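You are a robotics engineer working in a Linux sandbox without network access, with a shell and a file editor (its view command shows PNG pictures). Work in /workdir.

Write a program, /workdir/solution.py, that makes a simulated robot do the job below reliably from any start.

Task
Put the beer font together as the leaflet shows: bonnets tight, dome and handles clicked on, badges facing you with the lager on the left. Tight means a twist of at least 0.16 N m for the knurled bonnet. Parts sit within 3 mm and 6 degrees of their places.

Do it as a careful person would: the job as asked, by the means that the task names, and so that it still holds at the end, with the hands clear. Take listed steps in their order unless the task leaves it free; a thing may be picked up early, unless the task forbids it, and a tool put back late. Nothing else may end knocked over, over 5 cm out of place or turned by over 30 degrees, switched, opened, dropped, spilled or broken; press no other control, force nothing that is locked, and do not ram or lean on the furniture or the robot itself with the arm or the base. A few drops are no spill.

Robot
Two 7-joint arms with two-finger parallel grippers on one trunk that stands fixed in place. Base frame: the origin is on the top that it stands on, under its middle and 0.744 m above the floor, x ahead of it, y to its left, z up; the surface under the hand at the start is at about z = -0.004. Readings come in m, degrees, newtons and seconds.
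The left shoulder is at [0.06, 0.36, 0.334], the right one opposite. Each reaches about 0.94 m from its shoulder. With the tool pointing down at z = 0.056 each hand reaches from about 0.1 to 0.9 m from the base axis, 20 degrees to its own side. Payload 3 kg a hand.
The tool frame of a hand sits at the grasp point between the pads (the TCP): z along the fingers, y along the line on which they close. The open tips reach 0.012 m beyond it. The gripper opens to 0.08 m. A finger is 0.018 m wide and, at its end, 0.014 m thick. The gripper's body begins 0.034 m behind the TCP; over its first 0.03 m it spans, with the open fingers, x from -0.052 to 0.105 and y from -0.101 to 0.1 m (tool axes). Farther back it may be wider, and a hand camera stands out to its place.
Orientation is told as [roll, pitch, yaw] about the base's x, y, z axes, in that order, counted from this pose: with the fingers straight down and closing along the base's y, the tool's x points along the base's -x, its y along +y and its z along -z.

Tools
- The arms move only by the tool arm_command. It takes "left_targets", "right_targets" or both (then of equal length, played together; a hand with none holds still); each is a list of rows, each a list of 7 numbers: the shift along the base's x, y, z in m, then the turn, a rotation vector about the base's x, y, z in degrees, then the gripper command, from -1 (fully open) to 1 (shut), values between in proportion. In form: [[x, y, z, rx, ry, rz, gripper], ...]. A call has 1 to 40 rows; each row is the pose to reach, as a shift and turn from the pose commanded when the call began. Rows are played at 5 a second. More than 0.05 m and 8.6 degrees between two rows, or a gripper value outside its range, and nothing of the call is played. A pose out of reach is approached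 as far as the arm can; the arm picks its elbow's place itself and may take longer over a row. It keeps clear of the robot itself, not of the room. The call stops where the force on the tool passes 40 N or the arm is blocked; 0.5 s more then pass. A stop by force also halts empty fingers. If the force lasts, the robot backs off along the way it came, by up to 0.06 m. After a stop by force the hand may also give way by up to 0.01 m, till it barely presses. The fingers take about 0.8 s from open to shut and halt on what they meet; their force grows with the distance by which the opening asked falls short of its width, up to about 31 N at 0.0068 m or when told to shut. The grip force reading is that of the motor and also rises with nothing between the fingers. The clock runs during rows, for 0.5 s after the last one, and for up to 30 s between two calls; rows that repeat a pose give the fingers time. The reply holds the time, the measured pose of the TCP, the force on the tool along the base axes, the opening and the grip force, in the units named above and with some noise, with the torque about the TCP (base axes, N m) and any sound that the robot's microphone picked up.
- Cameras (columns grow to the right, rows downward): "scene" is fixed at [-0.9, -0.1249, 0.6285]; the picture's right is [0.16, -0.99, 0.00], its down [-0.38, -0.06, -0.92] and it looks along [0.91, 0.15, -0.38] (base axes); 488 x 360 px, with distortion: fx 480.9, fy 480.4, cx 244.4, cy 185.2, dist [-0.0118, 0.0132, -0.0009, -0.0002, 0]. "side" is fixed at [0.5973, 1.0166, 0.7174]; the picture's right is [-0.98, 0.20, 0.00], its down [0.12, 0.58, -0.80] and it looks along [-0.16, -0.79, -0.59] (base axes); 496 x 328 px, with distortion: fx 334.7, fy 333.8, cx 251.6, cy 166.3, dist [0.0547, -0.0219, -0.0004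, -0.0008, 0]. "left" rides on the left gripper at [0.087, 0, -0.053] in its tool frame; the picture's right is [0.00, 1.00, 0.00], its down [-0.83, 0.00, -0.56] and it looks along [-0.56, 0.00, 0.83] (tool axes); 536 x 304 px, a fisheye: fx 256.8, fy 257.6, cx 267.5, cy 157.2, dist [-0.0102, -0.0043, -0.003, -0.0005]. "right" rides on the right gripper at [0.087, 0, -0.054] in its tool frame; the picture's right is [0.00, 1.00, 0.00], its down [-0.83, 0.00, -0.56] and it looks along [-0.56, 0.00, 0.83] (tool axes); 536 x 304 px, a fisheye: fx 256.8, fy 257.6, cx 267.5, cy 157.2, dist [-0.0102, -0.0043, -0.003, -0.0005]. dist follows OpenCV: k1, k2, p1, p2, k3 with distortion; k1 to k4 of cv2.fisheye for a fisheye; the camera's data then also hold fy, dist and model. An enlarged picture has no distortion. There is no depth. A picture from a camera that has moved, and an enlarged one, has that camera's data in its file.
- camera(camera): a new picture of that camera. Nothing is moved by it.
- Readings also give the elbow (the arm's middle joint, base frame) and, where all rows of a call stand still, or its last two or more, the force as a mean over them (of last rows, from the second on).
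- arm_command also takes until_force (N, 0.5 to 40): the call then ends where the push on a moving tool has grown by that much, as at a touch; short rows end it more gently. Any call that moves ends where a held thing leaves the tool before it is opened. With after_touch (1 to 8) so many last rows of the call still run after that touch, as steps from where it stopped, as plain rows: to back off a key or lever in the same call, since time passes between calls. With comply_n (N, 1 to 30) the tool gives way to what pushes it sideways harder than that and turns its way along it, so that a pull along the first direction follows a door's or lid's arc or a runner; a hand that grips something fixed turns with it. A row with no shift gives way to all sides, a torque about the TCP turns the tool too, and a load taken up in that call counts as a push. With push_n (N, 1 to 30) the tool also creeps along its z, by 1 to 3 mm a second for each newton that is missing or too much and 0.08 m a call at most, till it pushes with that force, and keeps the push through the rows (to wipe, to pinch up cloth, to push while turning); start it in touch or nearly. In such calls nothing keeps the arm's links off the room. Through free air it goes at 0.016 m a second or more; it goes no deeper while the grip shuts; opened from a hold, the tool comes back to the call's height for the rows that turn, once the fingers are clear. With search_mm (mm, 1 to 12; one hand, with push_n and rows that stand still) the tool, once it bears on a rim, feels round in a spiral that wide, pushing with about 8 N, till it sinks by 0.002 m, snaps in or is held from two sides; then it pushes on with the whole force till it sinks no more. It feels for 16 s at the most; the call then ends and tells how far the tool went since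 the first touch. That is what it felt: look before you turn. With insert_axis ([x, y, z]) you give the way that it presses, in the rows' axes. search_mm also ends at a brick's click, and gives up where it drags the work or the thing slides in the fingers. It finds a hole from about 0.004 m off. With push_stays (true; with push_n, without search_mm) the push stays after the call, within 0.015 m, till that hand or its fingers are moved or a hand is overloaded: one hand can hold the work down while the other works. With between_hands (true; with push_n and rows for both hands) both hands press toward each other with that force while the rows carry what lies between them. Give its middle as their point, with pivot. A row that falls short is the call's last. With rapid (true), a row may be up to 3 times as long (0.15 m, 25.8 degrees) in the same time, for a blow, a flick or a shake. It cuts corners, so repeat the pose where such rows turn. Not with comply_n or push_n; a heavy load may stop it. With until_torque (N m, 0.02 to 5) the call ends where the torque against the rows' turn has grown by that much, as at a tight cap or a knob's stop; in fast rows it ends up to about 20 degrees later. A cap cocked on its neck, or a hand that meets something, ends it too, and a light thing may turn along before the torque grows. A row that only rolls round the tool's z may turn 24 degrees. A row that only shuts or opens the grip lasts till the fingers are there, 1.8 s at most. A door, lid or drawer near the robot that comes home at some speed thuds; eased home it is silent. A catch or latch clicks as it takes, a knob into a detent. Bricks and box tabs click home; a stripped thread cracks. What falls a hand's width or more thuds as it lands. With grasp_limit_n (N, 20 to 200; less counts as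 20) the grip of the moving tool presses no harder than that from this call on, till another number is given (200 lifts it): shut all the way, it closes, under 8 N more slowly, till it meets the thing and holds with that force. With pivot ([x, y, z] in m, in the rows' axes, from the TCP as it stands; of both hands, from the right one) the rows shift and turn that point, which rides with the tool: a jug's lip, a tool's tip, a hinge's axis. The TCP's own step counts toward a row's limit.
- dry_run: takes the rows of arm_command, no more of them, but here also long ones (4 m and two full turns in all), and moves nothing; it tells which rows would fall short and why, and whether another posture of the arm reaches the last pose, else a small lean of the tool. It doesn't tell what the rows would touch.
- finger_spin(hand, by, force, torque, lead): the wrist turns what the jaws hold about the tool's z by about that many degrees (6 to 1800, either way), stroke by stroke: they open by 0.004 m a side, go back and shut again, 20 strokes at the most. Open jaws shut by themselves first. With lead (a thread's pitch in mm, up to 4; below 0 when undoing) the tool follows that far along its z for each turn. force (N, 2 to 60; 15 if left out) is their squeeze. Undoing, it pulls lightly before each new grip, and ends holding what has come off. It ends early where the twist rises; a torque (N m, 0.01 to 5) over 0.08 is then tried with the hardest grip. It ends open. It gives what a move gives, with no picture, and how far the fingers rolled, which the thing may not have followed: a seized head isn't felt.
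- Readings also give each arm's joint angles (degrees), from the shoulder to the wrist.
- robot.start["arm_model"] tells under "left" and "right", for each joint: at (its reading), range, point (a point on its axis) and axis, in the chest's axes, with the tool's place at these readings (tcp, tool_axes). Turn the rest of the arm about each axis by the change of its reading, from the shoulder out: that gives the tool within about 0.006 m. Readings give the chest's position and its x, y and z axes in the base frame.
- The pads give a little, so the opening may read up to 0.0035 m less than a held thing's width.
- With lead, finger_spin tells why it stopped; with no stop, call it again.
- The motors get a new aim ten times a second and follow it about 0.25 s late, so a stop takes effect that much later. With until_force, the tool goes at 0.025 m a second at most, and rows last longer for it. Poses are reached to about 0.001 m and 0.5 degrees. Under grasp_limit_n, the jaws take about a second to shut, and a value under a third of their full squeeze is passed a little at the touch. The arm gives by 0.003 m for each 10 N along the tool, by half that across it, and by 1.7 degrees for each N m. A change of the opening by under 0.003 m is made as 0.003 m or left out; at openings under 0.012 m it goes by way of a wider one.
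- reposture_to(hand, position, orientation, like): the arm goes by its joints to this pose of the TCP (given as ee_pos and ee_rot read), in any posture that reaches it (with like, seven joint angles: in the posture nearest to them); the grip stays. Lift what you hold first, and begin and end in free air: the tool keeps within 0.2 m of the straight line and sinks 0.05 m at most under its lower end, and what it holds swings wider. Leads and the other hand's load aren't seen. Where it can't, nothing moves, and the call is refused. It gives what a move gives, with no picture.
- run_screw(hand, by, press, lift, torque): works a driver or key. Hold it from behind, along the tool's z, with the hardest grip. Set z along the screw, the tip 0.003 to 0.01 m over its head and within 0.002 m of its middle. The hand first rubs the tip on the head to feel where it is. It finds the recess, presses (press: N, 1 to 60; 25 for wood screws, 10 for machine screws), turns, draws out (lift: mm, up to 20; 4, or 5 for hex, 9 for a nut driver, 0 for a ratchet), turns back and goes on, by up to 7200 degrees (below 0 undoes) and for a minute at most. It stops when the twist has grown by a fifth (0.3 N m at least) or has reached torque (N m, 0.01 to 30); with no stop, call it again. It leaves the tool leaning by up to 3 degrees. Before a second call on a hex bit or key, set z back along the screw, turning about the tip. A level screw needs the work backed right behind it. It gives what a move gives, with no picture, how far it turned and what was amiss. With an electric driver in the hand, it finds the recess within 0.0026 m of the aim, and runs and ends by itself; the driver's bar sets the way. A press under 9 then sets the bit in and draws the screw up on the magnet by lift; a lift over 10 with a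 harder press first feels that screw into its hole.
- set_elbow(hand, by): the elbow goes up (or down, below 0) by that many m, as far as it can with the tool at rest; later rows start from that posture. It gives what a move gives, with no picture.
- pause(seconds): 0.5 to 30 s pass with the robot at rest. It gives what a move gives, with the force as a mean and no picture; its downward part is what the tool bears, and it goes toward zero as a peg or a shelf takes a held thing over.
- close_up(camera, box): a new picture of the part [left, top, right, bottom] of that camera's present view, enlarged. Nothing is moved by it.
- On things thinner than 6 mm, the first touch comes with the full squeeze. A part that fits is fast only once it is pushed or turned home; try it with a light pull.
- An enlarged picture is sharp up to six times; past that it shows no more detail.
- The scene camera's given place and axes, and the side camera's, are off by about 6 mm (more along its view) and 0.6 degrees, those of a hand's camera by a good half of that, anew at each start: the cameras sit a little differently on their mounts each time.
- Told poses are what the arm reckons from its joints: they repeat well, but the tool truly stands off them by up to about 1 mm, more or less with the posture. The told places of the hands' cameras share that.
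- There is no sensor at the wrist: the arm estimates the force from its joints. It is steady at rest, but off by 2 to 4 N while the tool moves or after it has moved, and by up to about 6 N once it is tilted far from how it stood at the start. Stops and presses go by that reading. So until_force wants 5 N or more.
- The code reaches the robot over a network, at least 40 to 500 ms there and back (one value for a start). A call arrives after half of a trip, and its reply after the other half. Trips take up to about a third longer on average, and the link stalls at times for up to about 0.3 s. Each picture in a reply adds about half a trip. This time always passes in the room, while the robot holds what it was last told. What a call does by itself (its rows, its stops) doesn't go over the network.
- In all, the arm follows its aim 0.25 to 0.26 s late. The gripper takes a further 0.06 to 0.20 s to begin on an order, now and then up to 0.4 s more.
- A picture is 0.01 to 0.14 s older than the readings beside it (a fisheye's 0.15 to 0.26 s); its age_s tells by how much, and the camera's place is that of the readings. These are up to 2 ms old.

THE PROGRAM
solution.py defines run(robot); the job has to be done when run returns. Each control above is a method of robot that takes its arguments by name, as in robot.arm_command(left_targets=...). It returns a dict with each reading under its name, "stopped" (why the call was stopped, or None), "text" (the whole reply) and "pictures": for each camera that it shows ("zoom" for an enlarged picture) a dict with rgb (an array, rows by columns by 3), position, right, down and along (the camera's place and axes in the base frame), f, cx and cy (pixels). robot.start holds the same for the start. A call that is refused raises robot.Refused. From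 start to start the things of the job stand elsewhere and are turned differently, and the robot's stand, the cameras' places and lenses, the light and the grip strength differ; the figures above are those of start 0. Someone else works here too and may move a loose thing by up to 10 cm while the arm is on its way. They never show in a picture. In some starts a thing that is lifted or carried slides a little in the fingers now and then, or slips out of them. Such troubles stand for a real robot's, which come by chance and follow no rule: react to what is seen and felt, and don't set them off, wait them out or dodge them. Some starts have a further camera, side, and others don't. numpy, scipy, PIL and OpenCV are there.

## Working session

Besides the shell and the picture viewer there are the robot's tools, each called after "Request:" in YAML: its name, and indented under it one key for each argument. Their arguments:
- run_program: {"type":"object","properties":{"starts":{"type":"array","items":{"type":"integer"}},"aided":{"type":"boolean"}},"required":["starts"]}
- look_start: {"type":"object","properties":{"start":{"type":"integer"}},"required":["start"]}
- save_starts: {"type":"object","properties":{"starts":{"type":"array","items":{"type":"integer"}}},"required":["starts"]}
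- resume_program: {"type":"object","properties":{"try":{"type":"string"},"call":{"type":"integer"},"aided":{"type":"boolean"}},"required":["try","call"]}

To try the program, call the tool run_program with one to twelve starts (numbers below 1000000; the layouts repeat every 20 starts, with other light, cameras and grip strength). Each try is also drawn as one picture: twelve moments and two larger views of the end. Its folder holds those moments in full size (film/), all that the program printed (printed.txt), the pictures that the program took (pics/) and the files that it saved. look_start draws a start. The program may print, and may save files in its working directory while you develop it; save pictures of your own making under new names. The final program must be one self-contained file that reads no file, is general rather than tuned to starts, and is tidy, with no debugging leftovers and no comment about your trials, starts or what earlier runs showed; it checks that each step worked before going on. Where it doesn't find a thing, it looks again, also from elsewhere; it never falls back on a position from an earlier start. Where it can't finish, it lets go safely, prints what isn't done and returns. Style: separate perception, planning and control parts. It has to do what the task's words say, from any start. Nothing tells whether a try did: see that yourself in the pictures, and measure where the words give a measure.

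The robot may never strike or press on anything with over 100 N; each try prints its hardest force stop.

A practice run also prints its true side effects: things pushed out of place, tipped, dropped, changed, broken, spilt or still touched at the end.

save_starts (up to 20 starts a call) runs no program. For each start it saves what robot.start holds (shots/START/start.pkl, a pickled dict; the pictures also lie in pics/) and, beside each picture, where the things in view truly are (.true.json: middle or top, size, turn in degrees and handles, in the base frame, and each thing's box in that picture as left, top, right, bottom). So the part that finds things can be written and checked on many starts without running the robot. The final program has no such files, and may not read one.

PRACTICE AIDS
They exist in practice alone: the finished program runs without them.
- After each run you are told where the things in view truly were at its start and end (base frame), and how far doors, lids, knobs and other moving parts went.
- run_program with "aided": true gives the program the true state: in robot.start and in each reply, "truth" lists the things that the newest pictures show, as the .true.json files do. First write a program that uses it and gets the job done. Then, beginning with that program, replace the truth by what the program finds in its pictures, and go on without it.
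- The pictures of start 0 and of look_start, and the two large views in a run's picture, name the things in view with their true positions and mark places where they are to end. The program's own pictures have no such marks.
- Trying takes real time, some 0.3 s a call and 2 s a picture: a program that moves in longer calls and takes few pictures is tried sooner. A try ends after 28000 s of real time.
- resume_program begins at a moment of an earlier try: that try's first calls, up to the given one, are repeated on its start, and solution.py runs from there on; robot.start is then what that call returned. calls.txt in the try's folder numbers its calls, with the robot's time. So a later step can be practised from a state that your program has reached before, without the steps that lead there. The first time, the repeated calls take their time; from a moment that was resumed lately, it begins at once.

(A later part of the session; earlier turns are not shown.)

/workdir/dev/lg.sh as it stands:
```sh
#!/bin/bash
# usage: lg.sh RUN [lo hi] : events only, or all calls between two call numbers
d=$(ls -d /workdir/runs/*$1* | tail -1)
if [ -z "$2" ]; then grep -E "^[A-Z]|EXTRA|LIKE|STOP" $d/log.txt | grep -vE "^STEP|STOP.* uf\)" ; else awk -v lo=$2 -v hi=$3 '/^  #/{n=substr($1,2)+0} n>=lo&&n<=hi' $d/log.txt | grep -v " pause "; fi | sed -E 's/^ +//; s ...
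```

```bash
cd /workdir && W=260 M=1 dev/lg.sh 041_start85 225 270; grep -A14 "^247" runs/041_start85/texts.txt | cut -c1-400 | grep -v "^right_\|^chest"; grep -B1 -A30 "^247" runs/041_start85/texts.txt | grep -i "stop\|stroke\|rolled" | head
```

```text
#227 l 5x[-0.0,0.7,-49.6] uf=12 [383.0,176.0,45.5] F [-3.0,1.2,-0.3] w 47.9 0.1 M [-0.03,-0.35,0.1] R [0.2,0.2,-50.0] 
FIT21 inspect bonnet [-1.3 0.27 -0.22] [0.02 -0.86 0.45] s1.000 g0.21>0.64 m0.59
#230 l 8x[0.9,-0.3,-35.8] uf=7 [383.9,174.7,9.1] F [-2.3,0.1,2.0] w 47.9 0.1 M [0.07,-0.13,0.18] R [0.2,-0.8,-50.6] 
#231 l 3x[0.0,0.0,0.0] grasp_limit_n=200 [383.8,175.1,8.9] F [-1.9,0.0,1.4] w 33.4 28.1 M [0.05,-0.09,0.2] R [0.2,-0.8,-50.6] 
#232 l 4x[-0.3,0.4,35.0] [383.5,175.5,44.2] F [-3.6,2.0,-0.4] w 33.4 28.1 M [-0.13,-0.3,0.06] R [0.1,-0.7,-50.6] 
#233 l 4x[-0.3,0.1,40.0] [383.3,175.9,85.0] F [-2.2,-0.9,-1.3] w 33.4 28.2 M [0.32,-0.09,0.03] R [0.2,-0.7,-50.6] 
FIT22 check_load bonnet [0.51 0.36 -1.05] [0.12 1.79 -0.] s0.996 g0.43>0.79 m0.74
LOAD T[0. 0.2 -0.6] tilt 0/1
#236 repos l [388.9,98.9,186.5] F [-1.7,0.9,-0.4] w 33.4 27.6 [64,-8,-27,152,-1,35,-9] M [-0.12,-0.05,0.05] R [-3.2,-1.0,-47.1] 
#237 repos l [341.7,-59.0,324.9] F [-3.2,2.3,-0.1] w 33.4 27.9 [54,-8,2,129,0,57,23] M [-0.14,-0.17,-0.05] R [0.0,-1.6,-33.7] 
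#240 l 5x[0.5,0.3,-40.4] uf=12 [342.5,-58.5,284.3] F [-0.8,0.5,2.7] w 33.4 27.3 M [-0.01,0.0,0.08] R [0.1,-2.1,-33.2] 
FIT23 font_near font [-0.79 0.31 0.01] [0.01 -0. -0.01] s1.000 g0.26>0.51 
FIT24 check_load bonnet [0.03 -0.47 0.18] [-0.01 0.04 0.] s0.998 g0.63>0.70 m0.56
LOAD T[0.1 0.1 -0.5] tilt 1/0
#244 l 3x[1.1,0.2,-25.8] uf=12 [343.7,-58.1,257.7] F [-2.6,0.9,0.0] w 33.4 28.3 M [-0.02,-0.05,0.16] R [0.1,-2.1,-33.2] 
#245 l 27x[0.0,0.0,-58.4] uf=7 [343.4,-58.5,217.3] F [-3.1,-0.7,1.8] w 33.4 27.7 M [-0.05,-0.18,0.22] R [0.1,-2.2,-33.3] STOP row 21 (left uf) 
ENTER left bonnet True [0.17 -0.08 4.95] T[0.2 0.2 0.1] tilt 0/0
#246 finge l by=1800 force=15 torque=0.3 lead=1.5 [341.6,-58.4,213.1] F [-1.8,1.3,1.7] w 51.7 0.0 M [-0.01,-0.11,0.18] R [-0.6,1.7,116.1] EXTRA {'strokes': 7}
#247 finge l by=1800 force=15 torque=0.3 lead=1.5 [323.3,-75.9,210.0] F [-1.3,0.2,0.8] w 0.0 19.8 M [0.14,-0.07,0.17] R [1.0,0.3,-136.5] STOP ut on nothing EXTRA {'strokes': 5}
#248 l 10x[20.1,17.4,0.0] [326.5,-79.7,210.8] F [-0.9,-4.3,1.0] w 0.8 1.2 M [-0.03,-0.08,0.04] R [1.5,-1.4,-109.6] STOP row 7 (left hand): the force on the tool passed its limit at 46 N (the readings are from after the stop); the commanded pose is now the meas
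SETBACK stopped in row 7 (left hand): the force on the tool passed its limit at 46 N (the readings are from after the stop); the commanded pose is now the measured one
#249 l 3x[0.0,0.0,0.0] [326.3,-79.9,210.6] F [-3.0,1.6,1.5] w 48.3 0.0 M [-0.17,-0.14,0.03] R [1.5,-1.3,-109.4] 
#250 l 14x[15.7,21.0,73.7] [341.8,-57.4,284.2] F [-2.9,0.9,-1.0] w 48.3 0.0 M [-0.01,-0.19,0.04] R [0.1,-1.7,-33.2] 
MEND bonnet left 0.0 1.3036191623946376
#251 l 3x[0.0,0.0,0.0] [341.8,-57.3,283.8] F [-3.0,1.0,-0.2] w 48.3 0.0 M [0.02,-0.15,0.04] R [0.1,-1.7,-33.4] 
#252 repos l [342.5,-58.3,299.2] F [-1.6,0.7,1.0] w 48.3 0.1 [53,-5,3,130,0,55,-138] M [-0.08,-0.07,0.03] R [0.1,0.1,166.5] 
#255 l 5x[0.2,0.1,-49.7] uf=12 [342.7,-58.0,249.8] F [-2.4,-0.3,1.5] w 48.3 0.1 M [0.11,-0.06,0.2] R [0.1,0.1,166.6] 
FIT25 font_near font [0.17 0.16 -0.08] [0. -0. -0.] s1.000 g0.32>0.36 
FIT26 seen_on_seat bonnet [-0.24 0.15 0.56] [-0.37 -0.77 0.02] s1.000 g0.46>0.49 m0.49
SEEN left bonnet (True,([-0.39,-0.07,-0.56]),'T[1.3 0.3 0.6] tilt 0/1')
#258 l 1x[-1.0,-0.1,-0.5] [342.9,-58.0,248.8] F [-1.9,-0.7,1.6] w 48.3 0.0 M [0.15,-0.06,0.16] R [0.1,0.1,166.6] 
#259 l 8x[0.0,0.0,-36.0] uf=7 [341.4,-58.1,212.9] F [-3.1,1.9,1.8] w 48.3 0.0 M [-0.28,-0.25,0.22] R [0.0,0.1,166.6] 
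#260 l 3x[0.0,0.0,0.0] grasp_limit_n=200 [341.5,-57.7,213.0] F [-2.8,4.4,1.8] w 33.4 28.4 M [-0.23,-0.37,0.23] R [0.0,0.1,166.2] 
#261 finge l by=1800 force=15 torque=0.3 lead=1.5 [341.8,-57.7,212.9] F [-3.4,0.5,2.0] w 51.7 0.1 M [-0.07,-0.19,0.11] R [0.0,0.0,157.2] STOP t the wrist rose to the torque asked for EXTRA {'strokes': 2}
#262 l 1x[-0.3,0.0,0.0] [341.8,-57.7,212.9] F [-3.0,1.8,3.8] w 51.7 0.1 M [-0.15,-0.21,0.13] R [0.0,0.0,161.8] 
#263 l 5x[0.0,0.0,0.0] [341.9,-57.6,212.7] F [-1.4,0.5,1.8] w 51.7 0.1 M [-0.02,0.08,0.2] R [0.0,0.0,-173.4] 
#264 l 2x[0.0,0.0,0.0] [341.8,-57.7,212.6] F [-2.7,1.4,2.1] w 51.7 0.1 M [0.01,-0.17,0.18] R [0.0,0.0,176.3] 
#265 l 3x[0.0,0.0,0.0] [341.8,-58.0,212.6] F [-2.8,-0.7,2.3] w 33.1 27.9 M [-0.09,-0.15,0.11] R [0.0,0.0,176.4] 
#266 l 30x[0.0,0.0,0.0] until_torque=0.3 [341.6,-57.9,212.6] F [-2.5,1.2,2.3] w 32.7 27.8 M [-0.07,-0.22,0.1] R [0.0,0.0,170.8] STOP row 10 (left hand): the torque grew by the amount asked; the commanded pose is now the measured one 
FASTEN left bonnet True
#267 l 3x[0.0,0.0,0.0] [341.6,-57.9,212.6] F [-2.8,1.1,2.2] w 47.9 0.0 M [-0.07,-0.21,0.18] R [0.0,0.0,170.8] 
#268 l 4x[0.0,0.0,35.0] [341.3,-58.0,247.6] F [-1.8,-0.1,0.5] w 47.9 0.0 M [-0.06,-0.07,-0.15] R [0.1,0.2,166.5] 
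247 time: 527.0
left_ee_pos: [0.3233, -0.0759, 0.21]
left_ee_rot: [1.0, 0.3, -136.5]
left_force: [-1.3, 0.2, 0.8]
left_mean force: [-1.31, 0.18, 0.88]
left_moment: [0.14, -0.07, 0.17]
left_width: 0.0
left_gripper_force: 19.8
left_joint angles: [31.2, 3.5, 27.8, 134.8, -3.3, 41.2, -75.1]
left_elbow: [0.1189, 0.2801, 0.6449]
strokes: 7
fingers rolled: 240.0
strokes: 5
stopped: the grip shut on nothing
```

```bash
cd /workdir && for d in runs/03[5-9]* runs/04[01]*; do grep -H " finge " $d/log.txt | sed -E 's/runs\///; s/\/log.txt: +/ /; s/ t[0-9]+\/[0-9]+ finge//; s/by=.*lead=1.5//; s/F \[[^]]*\]//; s/M \[[^]]*\]//; s/STOP t the wrist rose to the torque asked for/TIGHT/; s/EXTRA//'; done | awk '{print}' | grep -v "TIGHT  {'strokes': [1-5]}" | cut -c1-200; cat runs/03[5-9]*/log.txt runs/04[01]*/log.txt | grep -c " finge "; sed -n '/^246/,/^247/p' runs/041_start85/texts.txt | grep -v "^right_\|^chest"
```

```text
035_start25 #358 r  [343.0, -57.9, 221.5]  w 51.5 0.0    R [0.2, -0.1, -54.4]   {'strokes': 7}
035_start25 #359 r  [343.3, -57.7, 223.7]  w 51.2 0.2    R [-0.2, -0.1, -95.0]   {'strokes': 6}
035_start25 #360 r  [342.7, -56.5, 223.7]  w 50.7 0.0    R [-0.9, -0.1, -95.6]   {'strokes': 6}
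035_start25 #383 r  [342.5, -57.6, 221.5]  w 51.5 0.1    R [-0.6, 0.0, -53.9]   {'strokes': 7}
035_start25 #384 r  [343.3, -56.3, 221.8]  w 51.8 0.1    R [-0.6, -0.6, -94.4]   {'strokes': 6}
035_start25 #385 r  [342.8, -56.4, 222.1]  w 50.7 0.1    R [-0.6, -0.6, -95.4]   {'strokes': 6}
035_start25 #407 r  [342.6, -57.5, 223.5]  w 51.2 0.1    R [-0.2, -0.9, -54.3]   {'strokes': 7}
035_start25 #408 r  [341.9, -58.0, 225.1]  w 50.7 0.0    R [-0.2, -0.3, -94.9]   {'strokes': 6}
035_start25 #409 r  [342.8, -58.6, 226.2]  w 50.7 0.1    R [-0.5, 0.0, -95.7]   {'strokes': 6}
035_start25 #431 r  [342.1, -58.8, 224.6]  w 51.8 0.0    R [-0.2, -0.2, -94.1]   {'strokes': 7}
035_start25 #432 r  [343.0, -58.9, 226.2]  w 50.7 0.0    R [-0.9, -0.1, -94.5]   {'strokes': 6}
035_start25 #433 r  [343.1, -57.9, 227.2]  w 50.7 0.1    R [-0.6, -0.5, -94.9]   {'strokes': 6}
035_start28 #371 l  [344.8, -11.1, 202.8]  w 48.2 0.0    R [0.6, 1.2, 125.0]   {'strokes': 7}
035_start29 #515 r  [315.4, 31.8, 202.0]  w 48.3 0.0    R [-0.4, -1.2, -36.6]   {'head pan, tilt': [-9.7, 65.7], 'strokes': 6}
035_start29 #516 r  [315.6, 31.7, 200.0]  w 48.9 0.0    R [0.7, 1.6, 138.7] TIGHT  {'head pan, tilt': [-9.7, 65.7], 'strokes': 6}
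035_start31 #798 l  [353.4, 162.4, 209.1]  w 50.2 0.1    R [-0.1, 1.9, 93.7]   {'strokes': 7}
037_start60 #324 r  [336.2, 199.2, 217.2]  w 51.1 0.0    R [0.1, -0.6, -40.4]   {'strokes': 6}
037_start60 #455 r  [242.1, 117.3, 217.2]  w 51.8 0.0    R [0.8, -0.1, -28.9]   {'strokes': 7}
037_start64 #270 r  [309.6, 94.8, 193.5]  w 47.5 0.1    R [-0.1, -0.6, -36.3]   {'strokes': 6}
037_start64 #405 l  [298.9, -20.9, 196.6]  w 48.1 0.0    R [-0.1, -0.5, 113.6]   {'strokes': 7}
037_start65 #248 l  [342.9, -57.5, 212.6]  w 50.8 0.1    R [0.7, 0.5, 115.9]   {'strokes': 6}
037_start65 #383 l  [356.7, -181.5, 214.3]  w 52.3 0.0    R [-0.2, 0.5, 130.5] TIGHT  {'strokes': 8}
037_start66 #359 r  [344.1, 184.5, 227.9]  w 53.8 0.0    R [0.5, 0.5, -41.5]   {'strokes': 6}
037_start66 #505 r  [240.2, 103.4, 227.7]  w 53.8 0.1    R [0.7, 0.1, -21.5]   {'strokes': 6}
037_start68 #253 r  [344.5, -11.5, 203.9]  w 48.0 0.1    R [-0.1, 0.7, -43.8]   {'strokes': 7}
037_start68 #383 r  [356.4, -126.5, 206.0]  w 47.4 0.1    R [-0.3, -0.3, -104.1]   {'strokes': 7}
037_start69 #251 r  [315.5, 31.9, 200.9]  w 47.7 0.1    R [-0.2, 0.7, -36.3]   {'strokes': 7}
037_start69 #367 l  [323.7, -84.0, 201.7]  w 48.1 0.2    R [1.0, -0.3, 113.4]   {'strokes': 6}
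038_start70 #278 r  [337.0, 82.4, 227.4]  w 53.8 0.0    R [-0.2, -0.6, -36.6]   {'strokes': 6}
038_start70 #409 l  [344.4, -47.6, 229.0]  w 52.5 0.1    R [-0.7, 0.1, -88.1] TIGHT  {'strokes': 8}
038_start71 #412 l  [353.2, 162.2, 212.6]  w 49.0 0.2    R [-0.2, -0.9, 93.6]   {'strokes': 7}
038_start71 #580 l  [340.8, 40.9, 207.5]  w 50.8 0.2    R [0.1, -0.6, 113.0]   {'strokes': 7}
038_start72 #314 r  [301.6, 77.2, 230.1]  w 55.1 0.0    R [-0.1, 0.2, -34.2]   {'strokes': 6}
038_start72 #442 l  [293.0, -56.9, 229.1]  w 55.6 0.0    R [-0.5, -0.7, 115.6]   {'strokes': 6}
038_start73 #316 r  [296.5, 232.1, 205.3]  w 50.3 0.1    R [0.3, 0.7, 132.4] TIGHT  {'strokes': 8}
038_start73 #460 r  [310.5, 109.9, 206.2]  w 50.3 0.1    R [0.4, 0.1, 61.9] TIGHT  {'strokes': 7}
038_start74 #385 r  [277.4, 156.2, 208.7]  w 48.2 0.1    R [0.8, -0.1, -35.3]   {'strokes': 6}
038_start74 #516 l  [266.9, 38.8, 208.2]  w 48.4 0.1    R [0.5, -0.1, -74.9] TIGHT  {'strokes': 8}
038_start75 #329 r  [337.0, 33.5, 198.0]  w 47.7 0.1    R [0.2, -0.9, -37.0]   {'strokes': 6}
038_start75 #450 r  [344.2, -83.0, 198.9]  w 48.6 0.0    R [0.0, -0.1, 13.7] TIGHT  {'strokes': 7}
040_start76 #303 l  [355.9, 151.4, 205.0]  w 47.6 0.2    R [-0.1, -0.6, 94.0]   {'strokes': 7}
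040_start76 #469 l  [345.7, 34.9, 203.9]  w 48.5 0.1    R [0.7, -0.1, 124.8]   {'strokes': 7}
040_start77 #297 r  [297.3, -51.0, 233.2]  w 54.4 0.0    R [-1.1, -1.4, -46.8]   {'strokes': 6}
040_start77 #427 l  [306.5, -185.0, 233.5]  w 55.1 0.0    R [0.1, 0.6, 102.7]   {'strokes': 7}
040_start81 #276 l  [314.8, 29.3, 218.6]  w 51.1 0.1    R [-0.1, 0.7, 109.8]   {'strokes': 7}
040_start81 #389 l  [316.5, -96.6, 218.8]  w 52.2 0.1    R [-0.6, 0.5, 110.5]   {'strokes': 6}
041_start78 #281 l  [341.0, 46.0, 207.0]  w 51.5 0.1    R [1.1, 0.6, -172.7] TIGHT  {'strokes': 7}
041_start78 #390 l  [343.7, -77.1, 208.0]  w 51.2 0.0    R [0.4, 0.8, 149.7] TIGHT  {'strokes': 7}
041_start79 #377 r  [353.8, 132.6, 218.5]  w 51.9 0.1    R [0.5, 0.3, -35.3]   {'strokes': 6}
041_start79 #490 l  [343.4, 5.4, 216.4]  w 52.3 0.2    R [0.2, -1.2, 125.1]   {'strokes': 6}
041_start80 #282 r  [335.8, 198.1, 220.4]  w 51.0 0.0    R [0.2, -1.2, -52.9]   {'strokes': 7}
041_start80 #443 r  [241.5, 116.5, 214.9]  w 51.7 0.1    R [0.4, -0.4, -29.2]   {'strokes': 7}
041_start82 #243 r  [347.1, 58.5, 228.3]  w 54.0 0.1    R [-0.8, -0.7, -37.6]   {'strokes': 6}
041_start82 #379 l  [331.3, -73.9, 228.6]  w 54.0 0.1    R [-0.1, 0.8, 174.3] TIGHT  {'strokes': 8}
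041_start83 #272 r  [348.6, 207.0, 226.1]  w 55.0 0.1    R [0.6, 0.1, -34.5]   {'strokes': 6}
041_start83 #428 l  [338.5, 75.1, 226.2]  w 55.1 0.0    R [0.2, -0.1, 124.8]   {'strokes': 6}
041_start84 #266 r  [310.3, 95.2, 195.9]  w 47.5 0.1    R [-0.8, -0.8, -35.5]   {'strokes': 7}
041_start84 #394 l  [298.5, -21.0, 195.5]  w 48.4 0.0    R [-0.5, -0.5, 114.3]   {'strokes': 7}
041_start85 #246 l  [341.6, -58.4, 213.1]  w 51.7 0.0    R [-0.6, 1.7, 116.1]   {'strokes': 7}
041_start85 #247 l  [323.3, -75.9, 210.0]  w 0.0 19.8    R [1.0, 0.3, -136.5] STOP ut on nothing  {'strokes': 5}
041_start85 #391 l  [356.5, -181.7, 213.0]  w 50.9 0.1    R [0.3, -0.5, 76.3]   {'strokes': 7}
041_start86 #426 r  [343.7, 184.4, 228.8]  w 54.8 0.1    R [-0.1, 0.5, -83.2]   {'strokes': 8}
041_start86 #559 r  [240.8, 104.0, 228.7]  w 53.7 0.0    R [0.5, -0.7, -22.1]   {'strokes': 7}
102
246 time: 475.2
left_ee_pos: [0.3416, -0.0584, 0.2131]
left_ee_rot: [-0.6, 1.7, 116.1]
left_force: [-1.8, 1.3, 1.7]
left_mean force: [-1.35, 1.68, 1.78]
left_moment: [-0.01, -0.11, 0.18]
left_width: 0.0517
left_gripper_force: 0.0
left_joint angles: [30.2, 1.9, 25.9, 136.3, -1.8, 40.3, -186.4]
left_elbow: [0.1148, 0.286, 0.6469]
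fingers rolled: 1110.0
strokes: 7
247 time: 527.0grep: runs/039_start7/log.txt: No such file or directory
```

```bash
cd /workdir && cat src/i_plan.py
```

```text
class Place(NamedTuple):
    """A pose for a part, the height from which it is lowered, and the side that it comes from."""
    pose: np.ndarray
    height: float = 0.03
    away: np.ndarray = 0.04 * UP


class Step(NamedTuple):
    """One step of the leaflet: a part and its seat in the font's drawing.

    Above the height of mouth the part is in free air; below that of snag it has found its way in.
    """
    title: str
    kind: str
    seat: tuple
    mouth: float
    snag: float

    def place(self, font):
        depth = (self.mouth - self.seat[2]) * font.scale * MM
        if is_large(self):
            return Place(font.frame(*self.seat), depth + 0.02, font.pose[:3, :3] @ (-0.04, 0, 0.03))
        return Place(font.frame(*self.seat), depth + 0.03)

    def has_entered(self, font, part):
        """Whether a part has found its way into the seat."""
        foot = font.drawn(part.origin)
        return (length(foot[:2] - self.seat[:2]) < 4 and foot[2] < self.snag + 1
                and angle_between(part.axis, UP) < 20)

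    def is_home(self, font, part):
        """Whether a part sits as it should.

        A seal need only be in, for the piston seats it. A piston may lean until its bonnet is on.
        """
        if self.kind == "seal":
            return self.has_entered(font, part)
        seated = part.at(font.frame(*self.seat))
        proud = 0.0035 if is_large(self) else 0.0022
        aside, lean = (0.0045, 9) if self.kind == "piston" else (0.003, 4)
        return (length((part.ball()[0] - seated.ball()[0])[:2]) < aside
                and (part.corners() - seated.corners())[:, 2].max() < proud
                and angle_between(part.axis, UP) < lean)


class Hold(NamedTuple):
    """The tool's pose on a part, the part's width there, and how much this is to be avoided.

    With a skew, the tool comes askew by that much, and its pads turn the part as they close.
    """
    grip: np.ndarray
    width: float
    cost: float = 0.0
    skew: np.ndarray = np.eye(4)


class Approach(NamedTuple):
    """Tool poses that lead to a grasp or a place, the posture for the first, and the opening."""
    poses: np.ndarray = None
    posture: np.ndarray = None
    opening: float = 0.0
    cost: float = math.inf


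class Plan(NamedTuple):
    """How to take a part. With a stopover, it is to be set down there, not on its seat."""
    part: Thing
    arm: "Arm"
    hold: Hold
    approach: Approach
    stopover: Place = None


FINGER_TIP, WIDEST = 12.0, 0.08
MAKESHIFT = 5.0  # holds that cost this much will do to move a part, but not to fit it


def from_above(floor, tilt, yaw=0, x=0.0, y=0.0, depth=7.0):
    """A grip on an upright part, with the finger tips reaching down to floor (mm)."""
    angle = math.radians(tilt)
    height = floor + (FINGER_TIP - depth) * math.cos(angle) + PAD_HALF * abs(math.sin(angle))
    return (shift(x * MM, y * MM, height * MM) @ turn("z", yaw) @ turn("y", tilt) @ DOWNWARD
            @ shift(0, 0, -depth * MM))


def from_aside(height, bite, tilt):
    """A grip on a lying part, with the finger tips reaching bite (mm) past its axis."""
    angle = math.radians(tilt)
    back = max(PAD_HALF * (abs(math.sin(angle)) + abs(math.cos(angle))) - bite, 0)
    return (shift(math.copysign(back, tilt) * MM, 0, height * MM) @ turn("y", tilt) @ DOWNWARD
            @ shift(0, 0, -PAD_MIDDLE * MM))


def either_way(*values):
    return sorted({sign * value for value in values for sign in (1, -1)})


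def slant(tilt):
    """How much a tilt is to be avoided. One below zero also flattens the camera's view."""
    return tilt if tilt > 0 else -2 * tilt


def tray_holds(size):
    for tilt, way, along in lattice((0, 15, -15, 30, -30, 45), (90, -90), either_way(0, 20, 45, 60)):
        yield Hold(from_above(8.5 * size, tilt, way, 43.7 * size, along * size), 2.7,
                   slant(tilt) / 35 + abs(along) / 60)
    for tilt, way in lattice((0, 15, -15, 30, 45), (0, 180)):
        yield Hold(from_above(6 * size, tilt, way, 0, 85.4 * size), 9.3, 1.2 + slant(tilt) / 40)


def grid_holds():
    for tilt, yaw in lattice((0, 10, -10, 18, -18, 28, 40, 50), range(0, 180, 15)):
        yield Hold(from_above(5.5, tilt, yaw), 16, slant(tilt) / 25)


def badge_holds(size):
    tilts = (0, 15, -15, 30, -30, 45, 60)
    for tilt, yaw, along in lattice(tilts, (90, -90), either_way(0, 13)):
        yield Hold(from_above(58 * size - 20, tilt, yaw, 0, along), 8,
                   slant(tilt) / 50 + abs(along) / 20)
    for tilt, yaw in lattice(tilts, (0, 180)):
        yield Hold(from_above(58 * size - 13, tilt, yaw), 52, 1 + slant(tilt) / 50)
    for tilt, yaw, height in lattice(either_way(*range(45, 136, 15)), (0, 180), (54, 29, 4)):
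        yield Hold(turn("z", yaw) @ from_aside(height * size, 4 * size - 1.5, tilt), 52,
                   2 + abs(abs(tilt) - 90) / 60 + MAKESHIFT * (height < 50))
    for tilt, yaw, way in lattice(either_way(90), (0, 180), (90, -90)):
        yield Hold(shift(0, 0, 29 * size * MM) @ turn("z", yaw) @ turn("x", way)
                   @ from_aside(0, 4 * size - 1.5, tilt), 58, MAKESHIFT + 2.5)


def rod_holds(size, top, reach, middle, bite, width):
    """Holds on a piston or a handle, which may stand or lie."""
    for tilt in (0, 15, -15, 30, -30, 45):
        yield Hold(from_above(top * size - reach, tilt), width, slant(tilt) / 25)
    for tilt, along in lattice(either_way(45, 60, 75, 90, 105), either_way(0, 0.15)):
        yield Hold(from_aside((middle + along * top) * size, bite * size, tilt), width,
                   2 + abs(abs(tilt) - 75) / 100 + 4 * abs(along))
    for tilt, skew, along in lattice(either_way(50, 70, 90, 110, 130), either_way(0, 20, 40),
                                     (0.3, 0.5, 0.75)):
        height, angle = along * top * size, math.radians(abs(skew))
        yield Hold(from_aside(height, 4.5, tilt),
                   (width + 3 + 2 * PAD_HALF * math.sin(angle)) / math.cos(angle),
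                   MAKESHIFT + abs(abs(tilt) - 90) / 60 + 2 * angle + abs(along - 0.5),
                   shift(0, 0, height * MM) @ turn("x", skew) @ shift(0, 0, -height * MM))
    for floor, yaw, aside in lattice((-4, -1, 1), (0, 180), either_way(0, 3, 6)):
        endwise = shift(0, 0, top * size * MM / 2) @ turn("x", 90) @ from_above(floor, 0, yaw, aside)
        yield Hold(endwise, top, MAKESHIFT + 2.5 + floor / 4 + abs(aside) / 10)


def ring_holds(size, floor, width, top):
    """Holds on a seal, a bonnet or the dome. The last ones serve to right it."""
    for tilt in (0, 10, -10, 20, -20, 30):
        yield Hold(from_above(floor * size, tilt), width, (abs(tilt) + slant(tilt)) / 16)
    for tilt in (-30, 40, 50, 60):
        yield Hold(from_above(floor * size - 2, tilt, depth=PAD_MIDDLE), width,
                   MAKESHIFT + abs(tilt) / 50)
    for height, tilts in ((top * size / 2 + 3.5, either_way(45, 60, 75, 90, 110, 130)),
                          (top * size - 14, (-125, -130, -135, -155, 150, 155, 180))):
        for tilt in tilts:
            yield Hold(from_aside(height, width * size / 2 - 1.5, tilt), width, MAKESHIFT + 1.5)


def holds(part):
    """The ways to hold a part, but for those that its symmetry adds."""
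    size = part.scale
    drawn = {"tray": tray_holds(size), "grid": grid_holds(),
             "lager badge": badge_holds(size), "cider badge": badge_holds(size),
             "piston": rod_holds(size, 50, 15, 38, 4.8, 12),
             "handle": rod_holds(size, 72, 24, 44, 8, 24),
             "seal": ring_holds(size, 3.5, 15.4, 9), "bonnet": ring_holds(size, 5, 34, 14.7),
             "dome": ring_holds(size, 9.5, 52, 28)}[part.kind]
    body = body_points(0.02)
    return [hold._replace(width=hold.width * size * MM) for hold in drawn
            if part.distance(apply(part.pose @ hold.grip, body)).min() > 0.002]


def present_hold(arm):
    return Hold(inverse(arm.load.pose), arm.width + 0.0015)


def lean_of(part, step=90):
    """How far a part leans, in whole steps. A badge that leans on its face counts as below zero."""
    lean = step * round(angle_between(part.axis, UP) / step)
    return lean if is_round(part) or part.pose[2, 0] < 0 else -lean


def is_awry(part):
    """Whether a part rests so that it is better righted before it is fitted."""
    return part.axis[2] < (-0.6 if part.kind in ("piston", "handle") else 0.9)


def righting_leans(part):
    """The leans at which to let go of a part that is awry, so that it settles nearer to upright."""
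    if is_round(part):
        return (90, 100) if part.axis[2] < -0.6 else (30, 45)
    return (90, -90) if part.axis[2] < -0.6 else (0,)


def on_level(part, lean):
    """A part as it would touch a bare top, over the origin, if it leant by that much."""
    part = part.at(turn("y", lean))
    return part.at(shift(*-part.ball()[0][:2], -part.surface(0.003)[:, 2].min()) @ part.pose)


def tool_poses(part, hold):
    """The tool's poses for a hold, one for each turn that leaves the part as it is."""
    if is_round(part):
        step = 5 if is_lying(part) else 10
    else:
        step = 360 if is_badge(part) else 180
    turns = np.array([turn("z", yaw) for yaw in range(0, 360, step)])
    return part.pose @ turns @ hold.skew @ hold.grip


def clears_table(part, hold):
    """Whether a hold leaves the hand above a bare top on which the part rests."""
    hand = np.vstack([finger_points(hold.width, 0.1), body_points(0.3)])
    return carried(tool_poses(part, hold), hand)[..., 2].min(1).max() > 0.001


def off_the_feet(part):
    """A small shift that takes a part away from the foot of an arm, if it lies against one."""
    away = ((part.surface(0.005)[:, None] - FEET * MM) * [1, 1, 0]).reshape(-1, 3)
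    nearest = away[length(away).argmin()]
    return unit(nearest) * np.clip(0.105 - length(nearest), 0, 0.012)


def way_to_grasp(grasp, part, aside, short):
    """Two poses to look from, the grasp, and two that lead out."""
    far, near, rise, back = (0.046, 0.03, 0.006, 0.03) if short else (0.086, 0.036, 0.035, 0.04)
    lifted = shift(aside + max(rise, 0.02 * is_badge(part)) * UP) @ grasp
    return np.array([grasp @ shift(0, 0, -far), grasp @ shift(0, 0, -near), grasp, lifted,
                     lifted @ shift(0, 0, -back)])


def way_to_place(seated, place, short):
    """Two poses to look from, the one at the place, and two that lead out."""
    above, clear = shift(0, 0, place.height) @ seated, seated @ shift(0, 0, -0.035)
    away = shift(place.away * (0.2 if short else 1))
    aside = shift(0, 0.03 * (seated[2, 2] > -0.6), 0)  # a level hand's load hides the place
    return np.array([away @ above @ aside, above, seated, clear, away @ clear])


class Planner:
    """Chooses arms, holds and ways that keep clear of the scene."""

    SPARE_OPENINGS = ((0.014, 0), (0.008, 0.5), (0.004, 1.5))

    def __init__(self, scene, arms):
        self.scene, self.arms = scene, arms
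        self.failures, self.failed_holds = [], []
        self.berth = Thing("berth", berth_shape(), np.eye(4))

    def obstacles(self, without=None):
        return [*self.scene.things(without), self.berth]

    def space(self, arm, load=None, without=None):
        """The room for an arm. The table lies no higher than a part that is left out of it."""
        others = [other.obstacle() for other in self.arms if other is not arm]
        lowest = without.surface(0.005)[:, 2].min() if without in self.scene.things() else math.inf
        table = np.clip(lowest, self.scene.table - 0.003, self.scene.table)
        return Space(arm.kinematics, self.obstacles(without) + others, table, arm.width, load)

    def shun(self, arm, approach):
        """Makes approaches like one that has failed less welcome."""
        self.failures.append((arm, approach.poses[2]))

    def holds_on(self, part):
        """The holds on a part, the best first. Those like one that has failed cost more."""
        def doubt(hold):
            return sum(length(difference(failed.grip, hold.grip) * np.repeat([1, 0.03], 3)) < 0.005
                       for kind, failed in self.failed_holds if kind == part.kind)

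        return sorted((hold._replace(cost=hold.cost + 0.6 * doubt(hold)) for hold in holds(part)),
                      key=lambda hold: hold.cost)

    def misgivings(self, arm, tools):
        return sum(2.5 * (length(tools[:, :3, 3] - pose[:3, 3]) < 0.03)
                   * np.exp(-((tools - pose)[:, :3, :3] ** 2).sum((1, 2)) / 0.3)
                   for failed, pose in self.failures if failed is arm)

    def approaches(self, arm, part, grips, way, thorough, without):
        """For each hold on a part, the easiest approach that follows the way."""
        best = [Approach()] * len(grips)
        if not grips:
            return best
        tools = np.array([tool_poses(part, hold) for hold in grips])
        widths = np.array([hold.width for hold in grips])
        space = self.space(arm, without=without)
        owners, turns = np.nonzero((tools[..., 2, 2] < 0.3) & (np.abs(tools[..., 2, 1]) < 0.55))
        tools = tools[owners, turns]
        free = space.gap(carried(tools, body_points(0.03))) > 0.003
        tools, owners = tools[free], owners[free]
        for short, dislike in ((False, 0), (True, 1.2)):
            rows = np.flatnonzero([best[owner].cost > dislike + 1.5 for owner in owners])
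            ways = np.reshape([way(tool, short=short) for tool in tools[rows]], (-1, 5, 4, 4))
            openings, costs = self.ease_of_hand(arm, space, ways, widths[owners[rows]], part)
            rows, ways, openings, costs = (values[np.isfinite(costs)]
                                           for values in (rows, ways, openings, costs))
            postures, strain = space.reach(ways, thorough)
            costs += strain + dislike
            for owner, *approach in zip(owners[rows], ways, postures, openings,
                                        costs + costs ** 2 / 5):
                best[owner] = min(best[owner], Approach(*approach), key=lambda one: one.cost)
        return best

    def ease_of_hand(self, arm, space, ways, widths, part):
        """For each way: the best opening, and a cost for little room and for a blocked view."""
        openings, costs = np.zeros(len(ways)), np.full(len(ways), np.inf)
        for width, (spare, dislike) in itertools.product(set(widths), self.SPARE_OPENINGS):
            rows = np.flatnonzero((widths == width) & (costs > dislike) & (width + spare <= WIDEST))
            found = dislike + space.tightness(ways[rows][:, (2, 1, 3)],
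                                              finger_points(width + spare, 0.005), 0.0008, 0.002,
                                              table=False)
            openings[rows[found < costs[rows]]] = width + spare
            costs[rows] = np.minimum(costs[rows], found)
        rows = np.isfinite(costs)
        eyes = (ways[rows, 1] @ arm.camera.mount)[:, :3, 3]
        sight = np.linspace(eyes, part.ball()[0], 24, axis=1)[:, :-5]
        costs[rows] += (space.tightness(ways[rows], body_points(0.014), 0.003, 0.01)
                        + 1.5 * (space.gap(sight, table=False) < 0.002)
                        + self.misgivings(arm, ways[rows, 2]))
        return openings, costs

    def to_grasp(self, arm, part, grips, thorough=False, pose=None):
        there = part if pose is None else part.at(pose)
        way = functools.partial(way_to_grasp, part=there, aside=off_the_feet(there))
        return self.approaches(arm, there, grips, way, thorough, part)

    def to_place(self, arm, part, grips, place, thorough=False):
        return self.approaches(arm, part.at(place.pose), grips,
                               functools.partial(way_to_place, place=place), thorough, part)

    def to_fit(self, parts, place, thorough):
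        """The cost and plan of the easiest way to take one of the parts straight to a place."""
        lowest, plan = math.inf, None
        every = [hold for hold in self.holds_on(parts[0]) if hold.cost < MAKESHIFT]
        for first, last in ((0, 1), (1, 6), (6, 36), (36, None)):
            for arm, part in itertools.product(self.arms, parts):
                grips = [hold for hold in every[first:last] if hold.cost + 0.3 < lowest]
                pairs = [(hold, grasp) for hold, grasp
                         in zip(grips, self.to_grasp(arm, part, grips, thorough))
                         if hold.cost + grasp.cost < lowest]
                seats = self.to_place(arm, part, [hold for hold, _ in pairs], place, thorough)
                for (hold, grasp), seat in zip(pairs, seats):
                    cost = hold.cost + grasp.cost + seat.cost + 0.4 * arm.parked
                    if cost < lowest:
                        lowest, plan = cost, Plan(part, arm, hold, grasp)
        return lowest, plan

    def to_regrasp(self, part):
        """The easiest plan to take hold of a part where it sits, from above if that can be."""
        every, plan = [hold for hold in self.holds_on(part) if hold.cost < MAKESHIFT], None
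        for grips, thorough in ((every[:12], False), (every, True)):
            plans = [Plan(part, arm, hold, approach) for arm in self.arms
                     for hold, approach in zip(grips, self.to_grasp(arm, part, grips, thorough))]
            plan = min(plans, key=lambda plan: (3 * plan.hold.cost + plan.approach.cost
                                                + 0.4 * plan.arm.parked))
            if plan.approach.cost < math.inf:
                break
        return plan

    def free_spots(self, part, lean, seat):
        """Poses for the part on the open table, the roomiest and nearest first."""
        scene, level, found, chosen = self.scene, on_level(part, lean), [], []
        obstacles = [*self.obstacles(part), part.at(seat.pose)]
        spots = scene.within(lattice(np.arange(0.1, 0.66, 0.03), span(0.54, 0.03), [scene.table]))
        for yaw in range(0, 360 if lean else 1 if is_round(level) else 180, 30):
            turned = level.at(turn("z", yaw) @ level.pose)
            points = (spots[:, None] + turned.surface(0.03)).reshape(-1, 3)
            room = np.min([other.distance(points).reshape(len(spots), -1).min(1)
                           for other in obstacles], 0)
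            costs = 0.02 / np.clip(room, 0.001, 0.08) + length(spots - part.origin)
            found += [(costs[index], shift(spots[index]) @ turned.pose)
                      for index in np.flatnonzero(room > 0.018)]
        for _, pose in sorted(found, key=lambda pair: pair[0]):
            if all(length(difference(pose, other) * np.repeat([1, 0.1], 3)) > 0.08
                   for other in chosen):
                chosen.append(pose)
                yield pose

    def best_holds(self, part, grips, find):
        """For each arm, its few best holds, each with its cost and approach."""
        return {arm: sorted(((hold.cost + approach.cost, hold, approach) for hold, approach
                             in zip(grips, find(arm, part, grips, thorough=True))
                             if approach.cost < math.inf), key=lambda entry: entry[0])[:3]
                for arm in self.arms}

    def level_holds(self, part, *leans):
        """The holds that clear a bare top on which the part leans in each of these ways."""
        levels = [on_level(part, lean) for lean in leans]
        return [hold for hold in self.holds_on(part)
                if all(clears_table(level, hold) for level in levels)]

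    def cost_onward(self, part, pose, sequels):
        """The least cost of taking a part from a pose, given each arm's holds and their costs."""
        costs = [math.inf]
        for arm, entries in sequels.items():
            grasps = self.to_grasp(arm, part, [entry[1] for entry in entries], pose=pose)
            costs += [entry[0] + grasp.cost for entry, grasp in zip(entries, grasps)]
        return min(costs)

    def to_move(self, part, lean, seat, sequels=None):
        """The cost and plan of the easiest way to set a part down elsewhere, leaning so much.

        With sequels, one of those holds has to be possible there.
        """
        takes = self.best_holds(part, self.level_holds(part, lean), self.to_grasp)
        lowest, plan, usable = math.inf, None, 0
        for pose in itertools.islice(self.free_spots(part, lean, seat), 60 * any(takes.values())):
            onward = self.cost_onward(part, pose, sequels) if sequels else MAKESHIFT
            for arm, entries in takes.items():
                entries = [entry for entry in entries if entry[0] + onward < lowest]
                downs = self.to_place(arm, part, [Hold(*e[1][:2]) for e in entries], Place(pose))
                for (cost, hold, grasp), down in zip(entries, downs):
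                    if cost + down.cost + onward < lowest - 0.2:
                        lowest = cost + down.cost + onward
                        plan = Plan(part, arm, hold, grasp, Place(pose))
            usable += plan is not None
            if usable > 10:
                break
        return lowest + 1.5, plan

    def shifts(self, part, seat):
        """Moves that let a part be fitted next, that right it, or that let it be righted next."""
        lean = lean_of(part)
        grips = [hold for hold in self.level_holds(part, lean) if hold.cost < MAKESHIFT]
        seats = self.best_holds(part, grips, functools.partial(self.to_place, place=seat))
        yield self.to_move(part, lean, seat, seats)
        if is_awry(part):
            for righted in righting_leans(part):
                yield self.to_move(part, righted, seat)
            entries = [(hold.cost, hold) for hold in self.level_holds(part, lean, righted)[:8]]
            yield self.to_move(part, lean, seat, dict.fromkeys(self.arms, entries))

    def to_shift(self, part, seat):
        """The cost and plan of the easiest way to set a part down where it can be taken well."""
        return next((move for move in self.shifts(part, seat) if move[1]), (math.inf, None))

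    def choose(self, parts, step):
        """The plan for the next move toward a step, or None."""
        seat = step.place(self.scene.font)
        cost, plan = self.to_fit(parts, seat, False)
        if cost > 4:
            cost, plan = self.to_fit(parts, seat, True)
        for part in parts:
            if cost > 5.5:
                cost, plan = min((cost, plan), self.to_shift(part, seat), key=lambda pair: pair[0])
        return plan

    def adjusted(self, plan, seen):
        """A plan's approach, moved to where its part is now seen; None if that won't do."""
        approach, tools = plan.approach, tool_poses(seen, plan.hold)
        steps = np.array([difference(approach.poses[2], tool) for tool in tools])
        changes = length(steps * np.repeat([1, 0.03], 3))
        ways = tools[:, None] @ inverse(approach.poses[2]) @ approach.poses
        near = np.flatnonzero(changes < 0.02)
        space = self.space(plan.arm, without=seen)
        openings, costs = self.ease_of_hand(plan.arm, space, ways[near],
                                            np.full(len(near), plan.hold.width), seen)
        costs += 100 * changes[near] + space.follow(ways[near][:, 1:],
                                                    np.tile(plan.arm.posture, (len(near), 1)))[1]
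        if np.isfinite(costs).any():
            return approach._replace(poses=ways[near[costs.argmin()]],
                                     opening=openings[costs.argmin()])
        return approach._replace(poses=ways[changes.argmin()]) if changes.min() < 0.003 else None

    def to_release(self, arm, place, thorough=True):
        """The approach for an arm's load to a place; if there is no room, to just above that."""
        for rise in (0, 0.002, 0.005):
            approach = self.to_place(arm, arm.load, [present_hold(arm)],
                                     place._replace(pose=shift(rise * UP) @ place.pose), thorough)[0]
            if approach.cost < math.inf:
                break
        return approach

    def allows(self, arm, poses):
        """Whether an arm, as it stands, can go through these poses with its hand's body clear."""
        space, way = self.space(arm), np.array([poses])
        return (space.tightness(way, body_points(0.014), 0.001, 0)
                + space.follow(way, arm.posture[None])[1])[0] < math.inf

    def to_set_down(self, arm, wanted, seat):
        """The place and approach for an arm's load: the wanted place, or else any that is free."""
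        part = arm.load.at(wanted.pose)
        others = map(Place, itertools.islice(self.free_spots(part, lean_of(part, 30), seat), 60))
        for place in itertools.chain([wanted], others):
            approach = self.to_release(arm, place, place is wanted)
            if approach.cost < math.inf:
                break
        return place, approach

    def to_view(self, arm, target, distance, direction=UP):
        """A posture from which the arm's camera sees a point from about that direction."""
        slants = [(0, 0), *lattice((15, 30, 45), range(0, 360, 45))]
        poses, dislikes = [], []
        for (slant, bearing), yaw, pitch in itertools.product(slants, range(0, 360, 30), (0, 25)):
            outward = (turn("z", bearing) @ turn("y", slant))[:3, 2]
            pose = turn("z", yaw) @ turn("y", pitch) @ DOWNWARD
            camera = pose @ arm.camera.mount
            off_axis = angle_between(-outward, camera[:3, :3] @ (0, -0.15, 1))
            if off_axis < 14:
                poses.append(shift(target + distance * outward - camera[:3, 3]) @ pose)
                dislikes.append(angle_between(outward, direction) / 20 + off_axis / 40)
        space, poses = self.space(arm), np.array(poses)
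        free = space.tool_gap(poses) > 0.02
        postures, costs = space.reach(poses[free, None])
        costs += np.array(dislikes)[free]
        return postures[costs.argmin()] if np.isfinite(costs).any() else None

    def to_survey(self, arm):
        """Postures from which the arm's camera overlooks its half of the table."""
        sign, poses = SIDES[arm.side], []
        for x, y, yaw in ((0.38, 0.48, 10), (0.5, 0.22, -15), (0.36, 0.04, -50), (0.17, 0.12, -65)):
            pose = turn("z", yaw * sign) @ turn("y", 25) @ DOWNWARD
            poses.append(shift((x, y * sign, 0.53) - (pose @ arm.camera.mount)[:3, 3]) @ pose)
        postures, costs = self.space(arm).reach(np.array(poses)[:, None])
        return postures[np.isfinite(costs)]


class UnknownScene:
    """Stands in for the scene until it has been seen: nothing on the table is this tall."""

    table = 0.29

    @staticmethod
    def things(without=None):
        return [Thing("stand", stand_shape(), np.eye(4))]
```

```bash
cd /workdir && grep -n "STEP\|ENTER\|FASTEN\|SEEN" runs/042_start68/log.txt | cut -c1-170; n=$(grep -B1 "ENTER left piston" runs/042_start68/log.txt | head -1 | sed -E 's/^ *#([0-9]+).*/\1/'); W=230 M=1 dev/lg.sh 042_start68 $((n-8)) $((n+8))
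```

```text
40:STEP @66 drip tray
41:STEP @66 drip grid
42:STEP @66 left seal
69:ENTER left seal True [ 0.13 -0.35  2.18] true-belief [ 0.1 -0.2  0.6] tilt 1/0
70:FASTEN left seal True
77:SEEN left seal (True, array([ 0.56, -0.1 ,  3.19]), 'true-belief [-0.2 -0.5 -0.4] tilt 2/1')
78:STEP @98 left piston
108:ENTER left piston True [3.16 5.73 4.06] true-belief [-1.1 -2.7  2.1] tilt 10/1
111:FASTEN left piston True
118:SEEN left piston (True, array([ 0.53,  0.7 , -1.88]), 'true-belief [0.2 0.5 7.6] tilt 10/3')
119:STEP @135 left bonnet
120:STEP @135 right seal
151:ENTER right seal True [-0.11  0.69  3.8 ] true-belief [ 0.7  0.1 -0.5] tilt 2/0
152:FASTEN right seal True
159:SEEN right seal (True, array([ 0.,  0., -0.]), 'true-belief [ -0.5   0.8 -21. ] tilt 0/0')
160:STEP @171 right piston
189:ENTER right piston True [ 0.32 -0.15 -1.18] true-belief [0.3 0.7 0.9] tilt 1/0
191:FASTEN right piston True
198:SEEN right piston (True, array([-0.15, -0.25, -1.06]), 'true-belief [ 0.6 -0.7  0.8] tilt 0/1')
199:STEP @206 right bonnet
#119 r 4x[0.1,-0.4,-39.9] uf=12 [344.5,-12.4,274.6] F [0.2,-0.6,0.8] w 9.9 36.0 M [0.07,-0.02,-0.02] R [-0.3,0.3,66.2] 
FIT8 font_near font [-0.23 0.5 -0.97] [-0.01 -0.02 0.01] s1.000 g0.15>0.48 
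FIT9 check_load piston [0.11 0.28 0.18] [-0.04 -0.09 -0.] s1.014 g0.26>0.40 m0.37
LOAD T[-0. -0.4 -0.5] tilt 1/0
#123 r 3x[-0.1,0.5,-24.5] uf=12 [344.3,-11.2,249.7] F [0.4,0.0,0.9] w 9.9 36.3 M [-0.04,0.16,-0.02] R [-0.3,0.3,66.2] 
#124 r 24x[0.0,0.0,-38.4] uf=12 [345.2,-10.4,245.9] F [0.3,0.3,3.1] w 10.2 35.8 M [0.0,0.0,-0.06] R [-0.3,0.3,66.2] STOP row 7 (right uf) 
#125 r 22x[0.0,0.0,-34.4] uf=29 [346.4,-6.9,233.2] F [-0.6,-1.1,-0.8] w 10.2 36.2 M [0.09,0.01,-0.15] R [-0.4,-0.6,66.2] STOP row 18 (right uf) 
#126 r 14x[0.0,0.0,-21.7] uf=29 [346.5,-6.3,227.3] F [0.2,-0.7,3.5] w 10.2 36.2 M [-0.03,-0.04,0.06] R [-0.4,-0.7,66.3] STOP row 13 (right uf) 
ENTER left piston True [3.16 5.73 4.06] T[-1.1 -2.7 2.1] tilt 10/1
#127 r 1x[0.0,0.0,0.0] [346.5,-6.3,227.3] F [0.6,-0.1,3.5] w 10.2 35.8 M [-0.03,-0.05,0.06] R [-0.4,-0.7,66.3] 
#128 r 20x[0.0,0.0,-20.0] uf=20 [346.4,-6.3,227.0] F [0.4,-0.5,2.4] w 10.2 36.4 M [0.04,-0.09,0.07] R [-0.4,-0.7,66.2] STOP row 9 (right uf) 
FASTEN left piston True
#129 r 3x[0.0,0.0,0.0] [346.4,-6.3,226.9] F [0.4,-0.6,1.3] w 26.0 0.0 M [0.03,-0.09,0.07] R [-0.4,-0.7,66.2] 
#130 r 4x[-0.1,0.3,34.9] [346.3,-6.6,261.7] F [1.0,-0.4,0.4] w 26.0 0.2 M [0.03,0.14,0.02] R [-0.4,0.6,66.3] 
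#133 r 5x[0.0,0.0,40.0] [346.1,-6.6,302.0] F [-0.3,0.2,-0.1] w 26.0 0.0 M [-0.01,-0.08,-0.17] R [-0.4,0.5,66.3] 
FIT10 seen_on_seat piston [-2.15 -0.03 1.77] [0.16 3.25 -0.02] s1.000 g0.22>0.26 m0.26
SEEN left piston (True,([0.53,0.7 ,-1.88]),'T[0.2 0.5 7.6] tilt 10/3')
STEP @135 left bonnet
STEP @135 right seal
CHOOSE @135 right seal ('left','tilt',0,0.0,0.85,0.028) 1s
```

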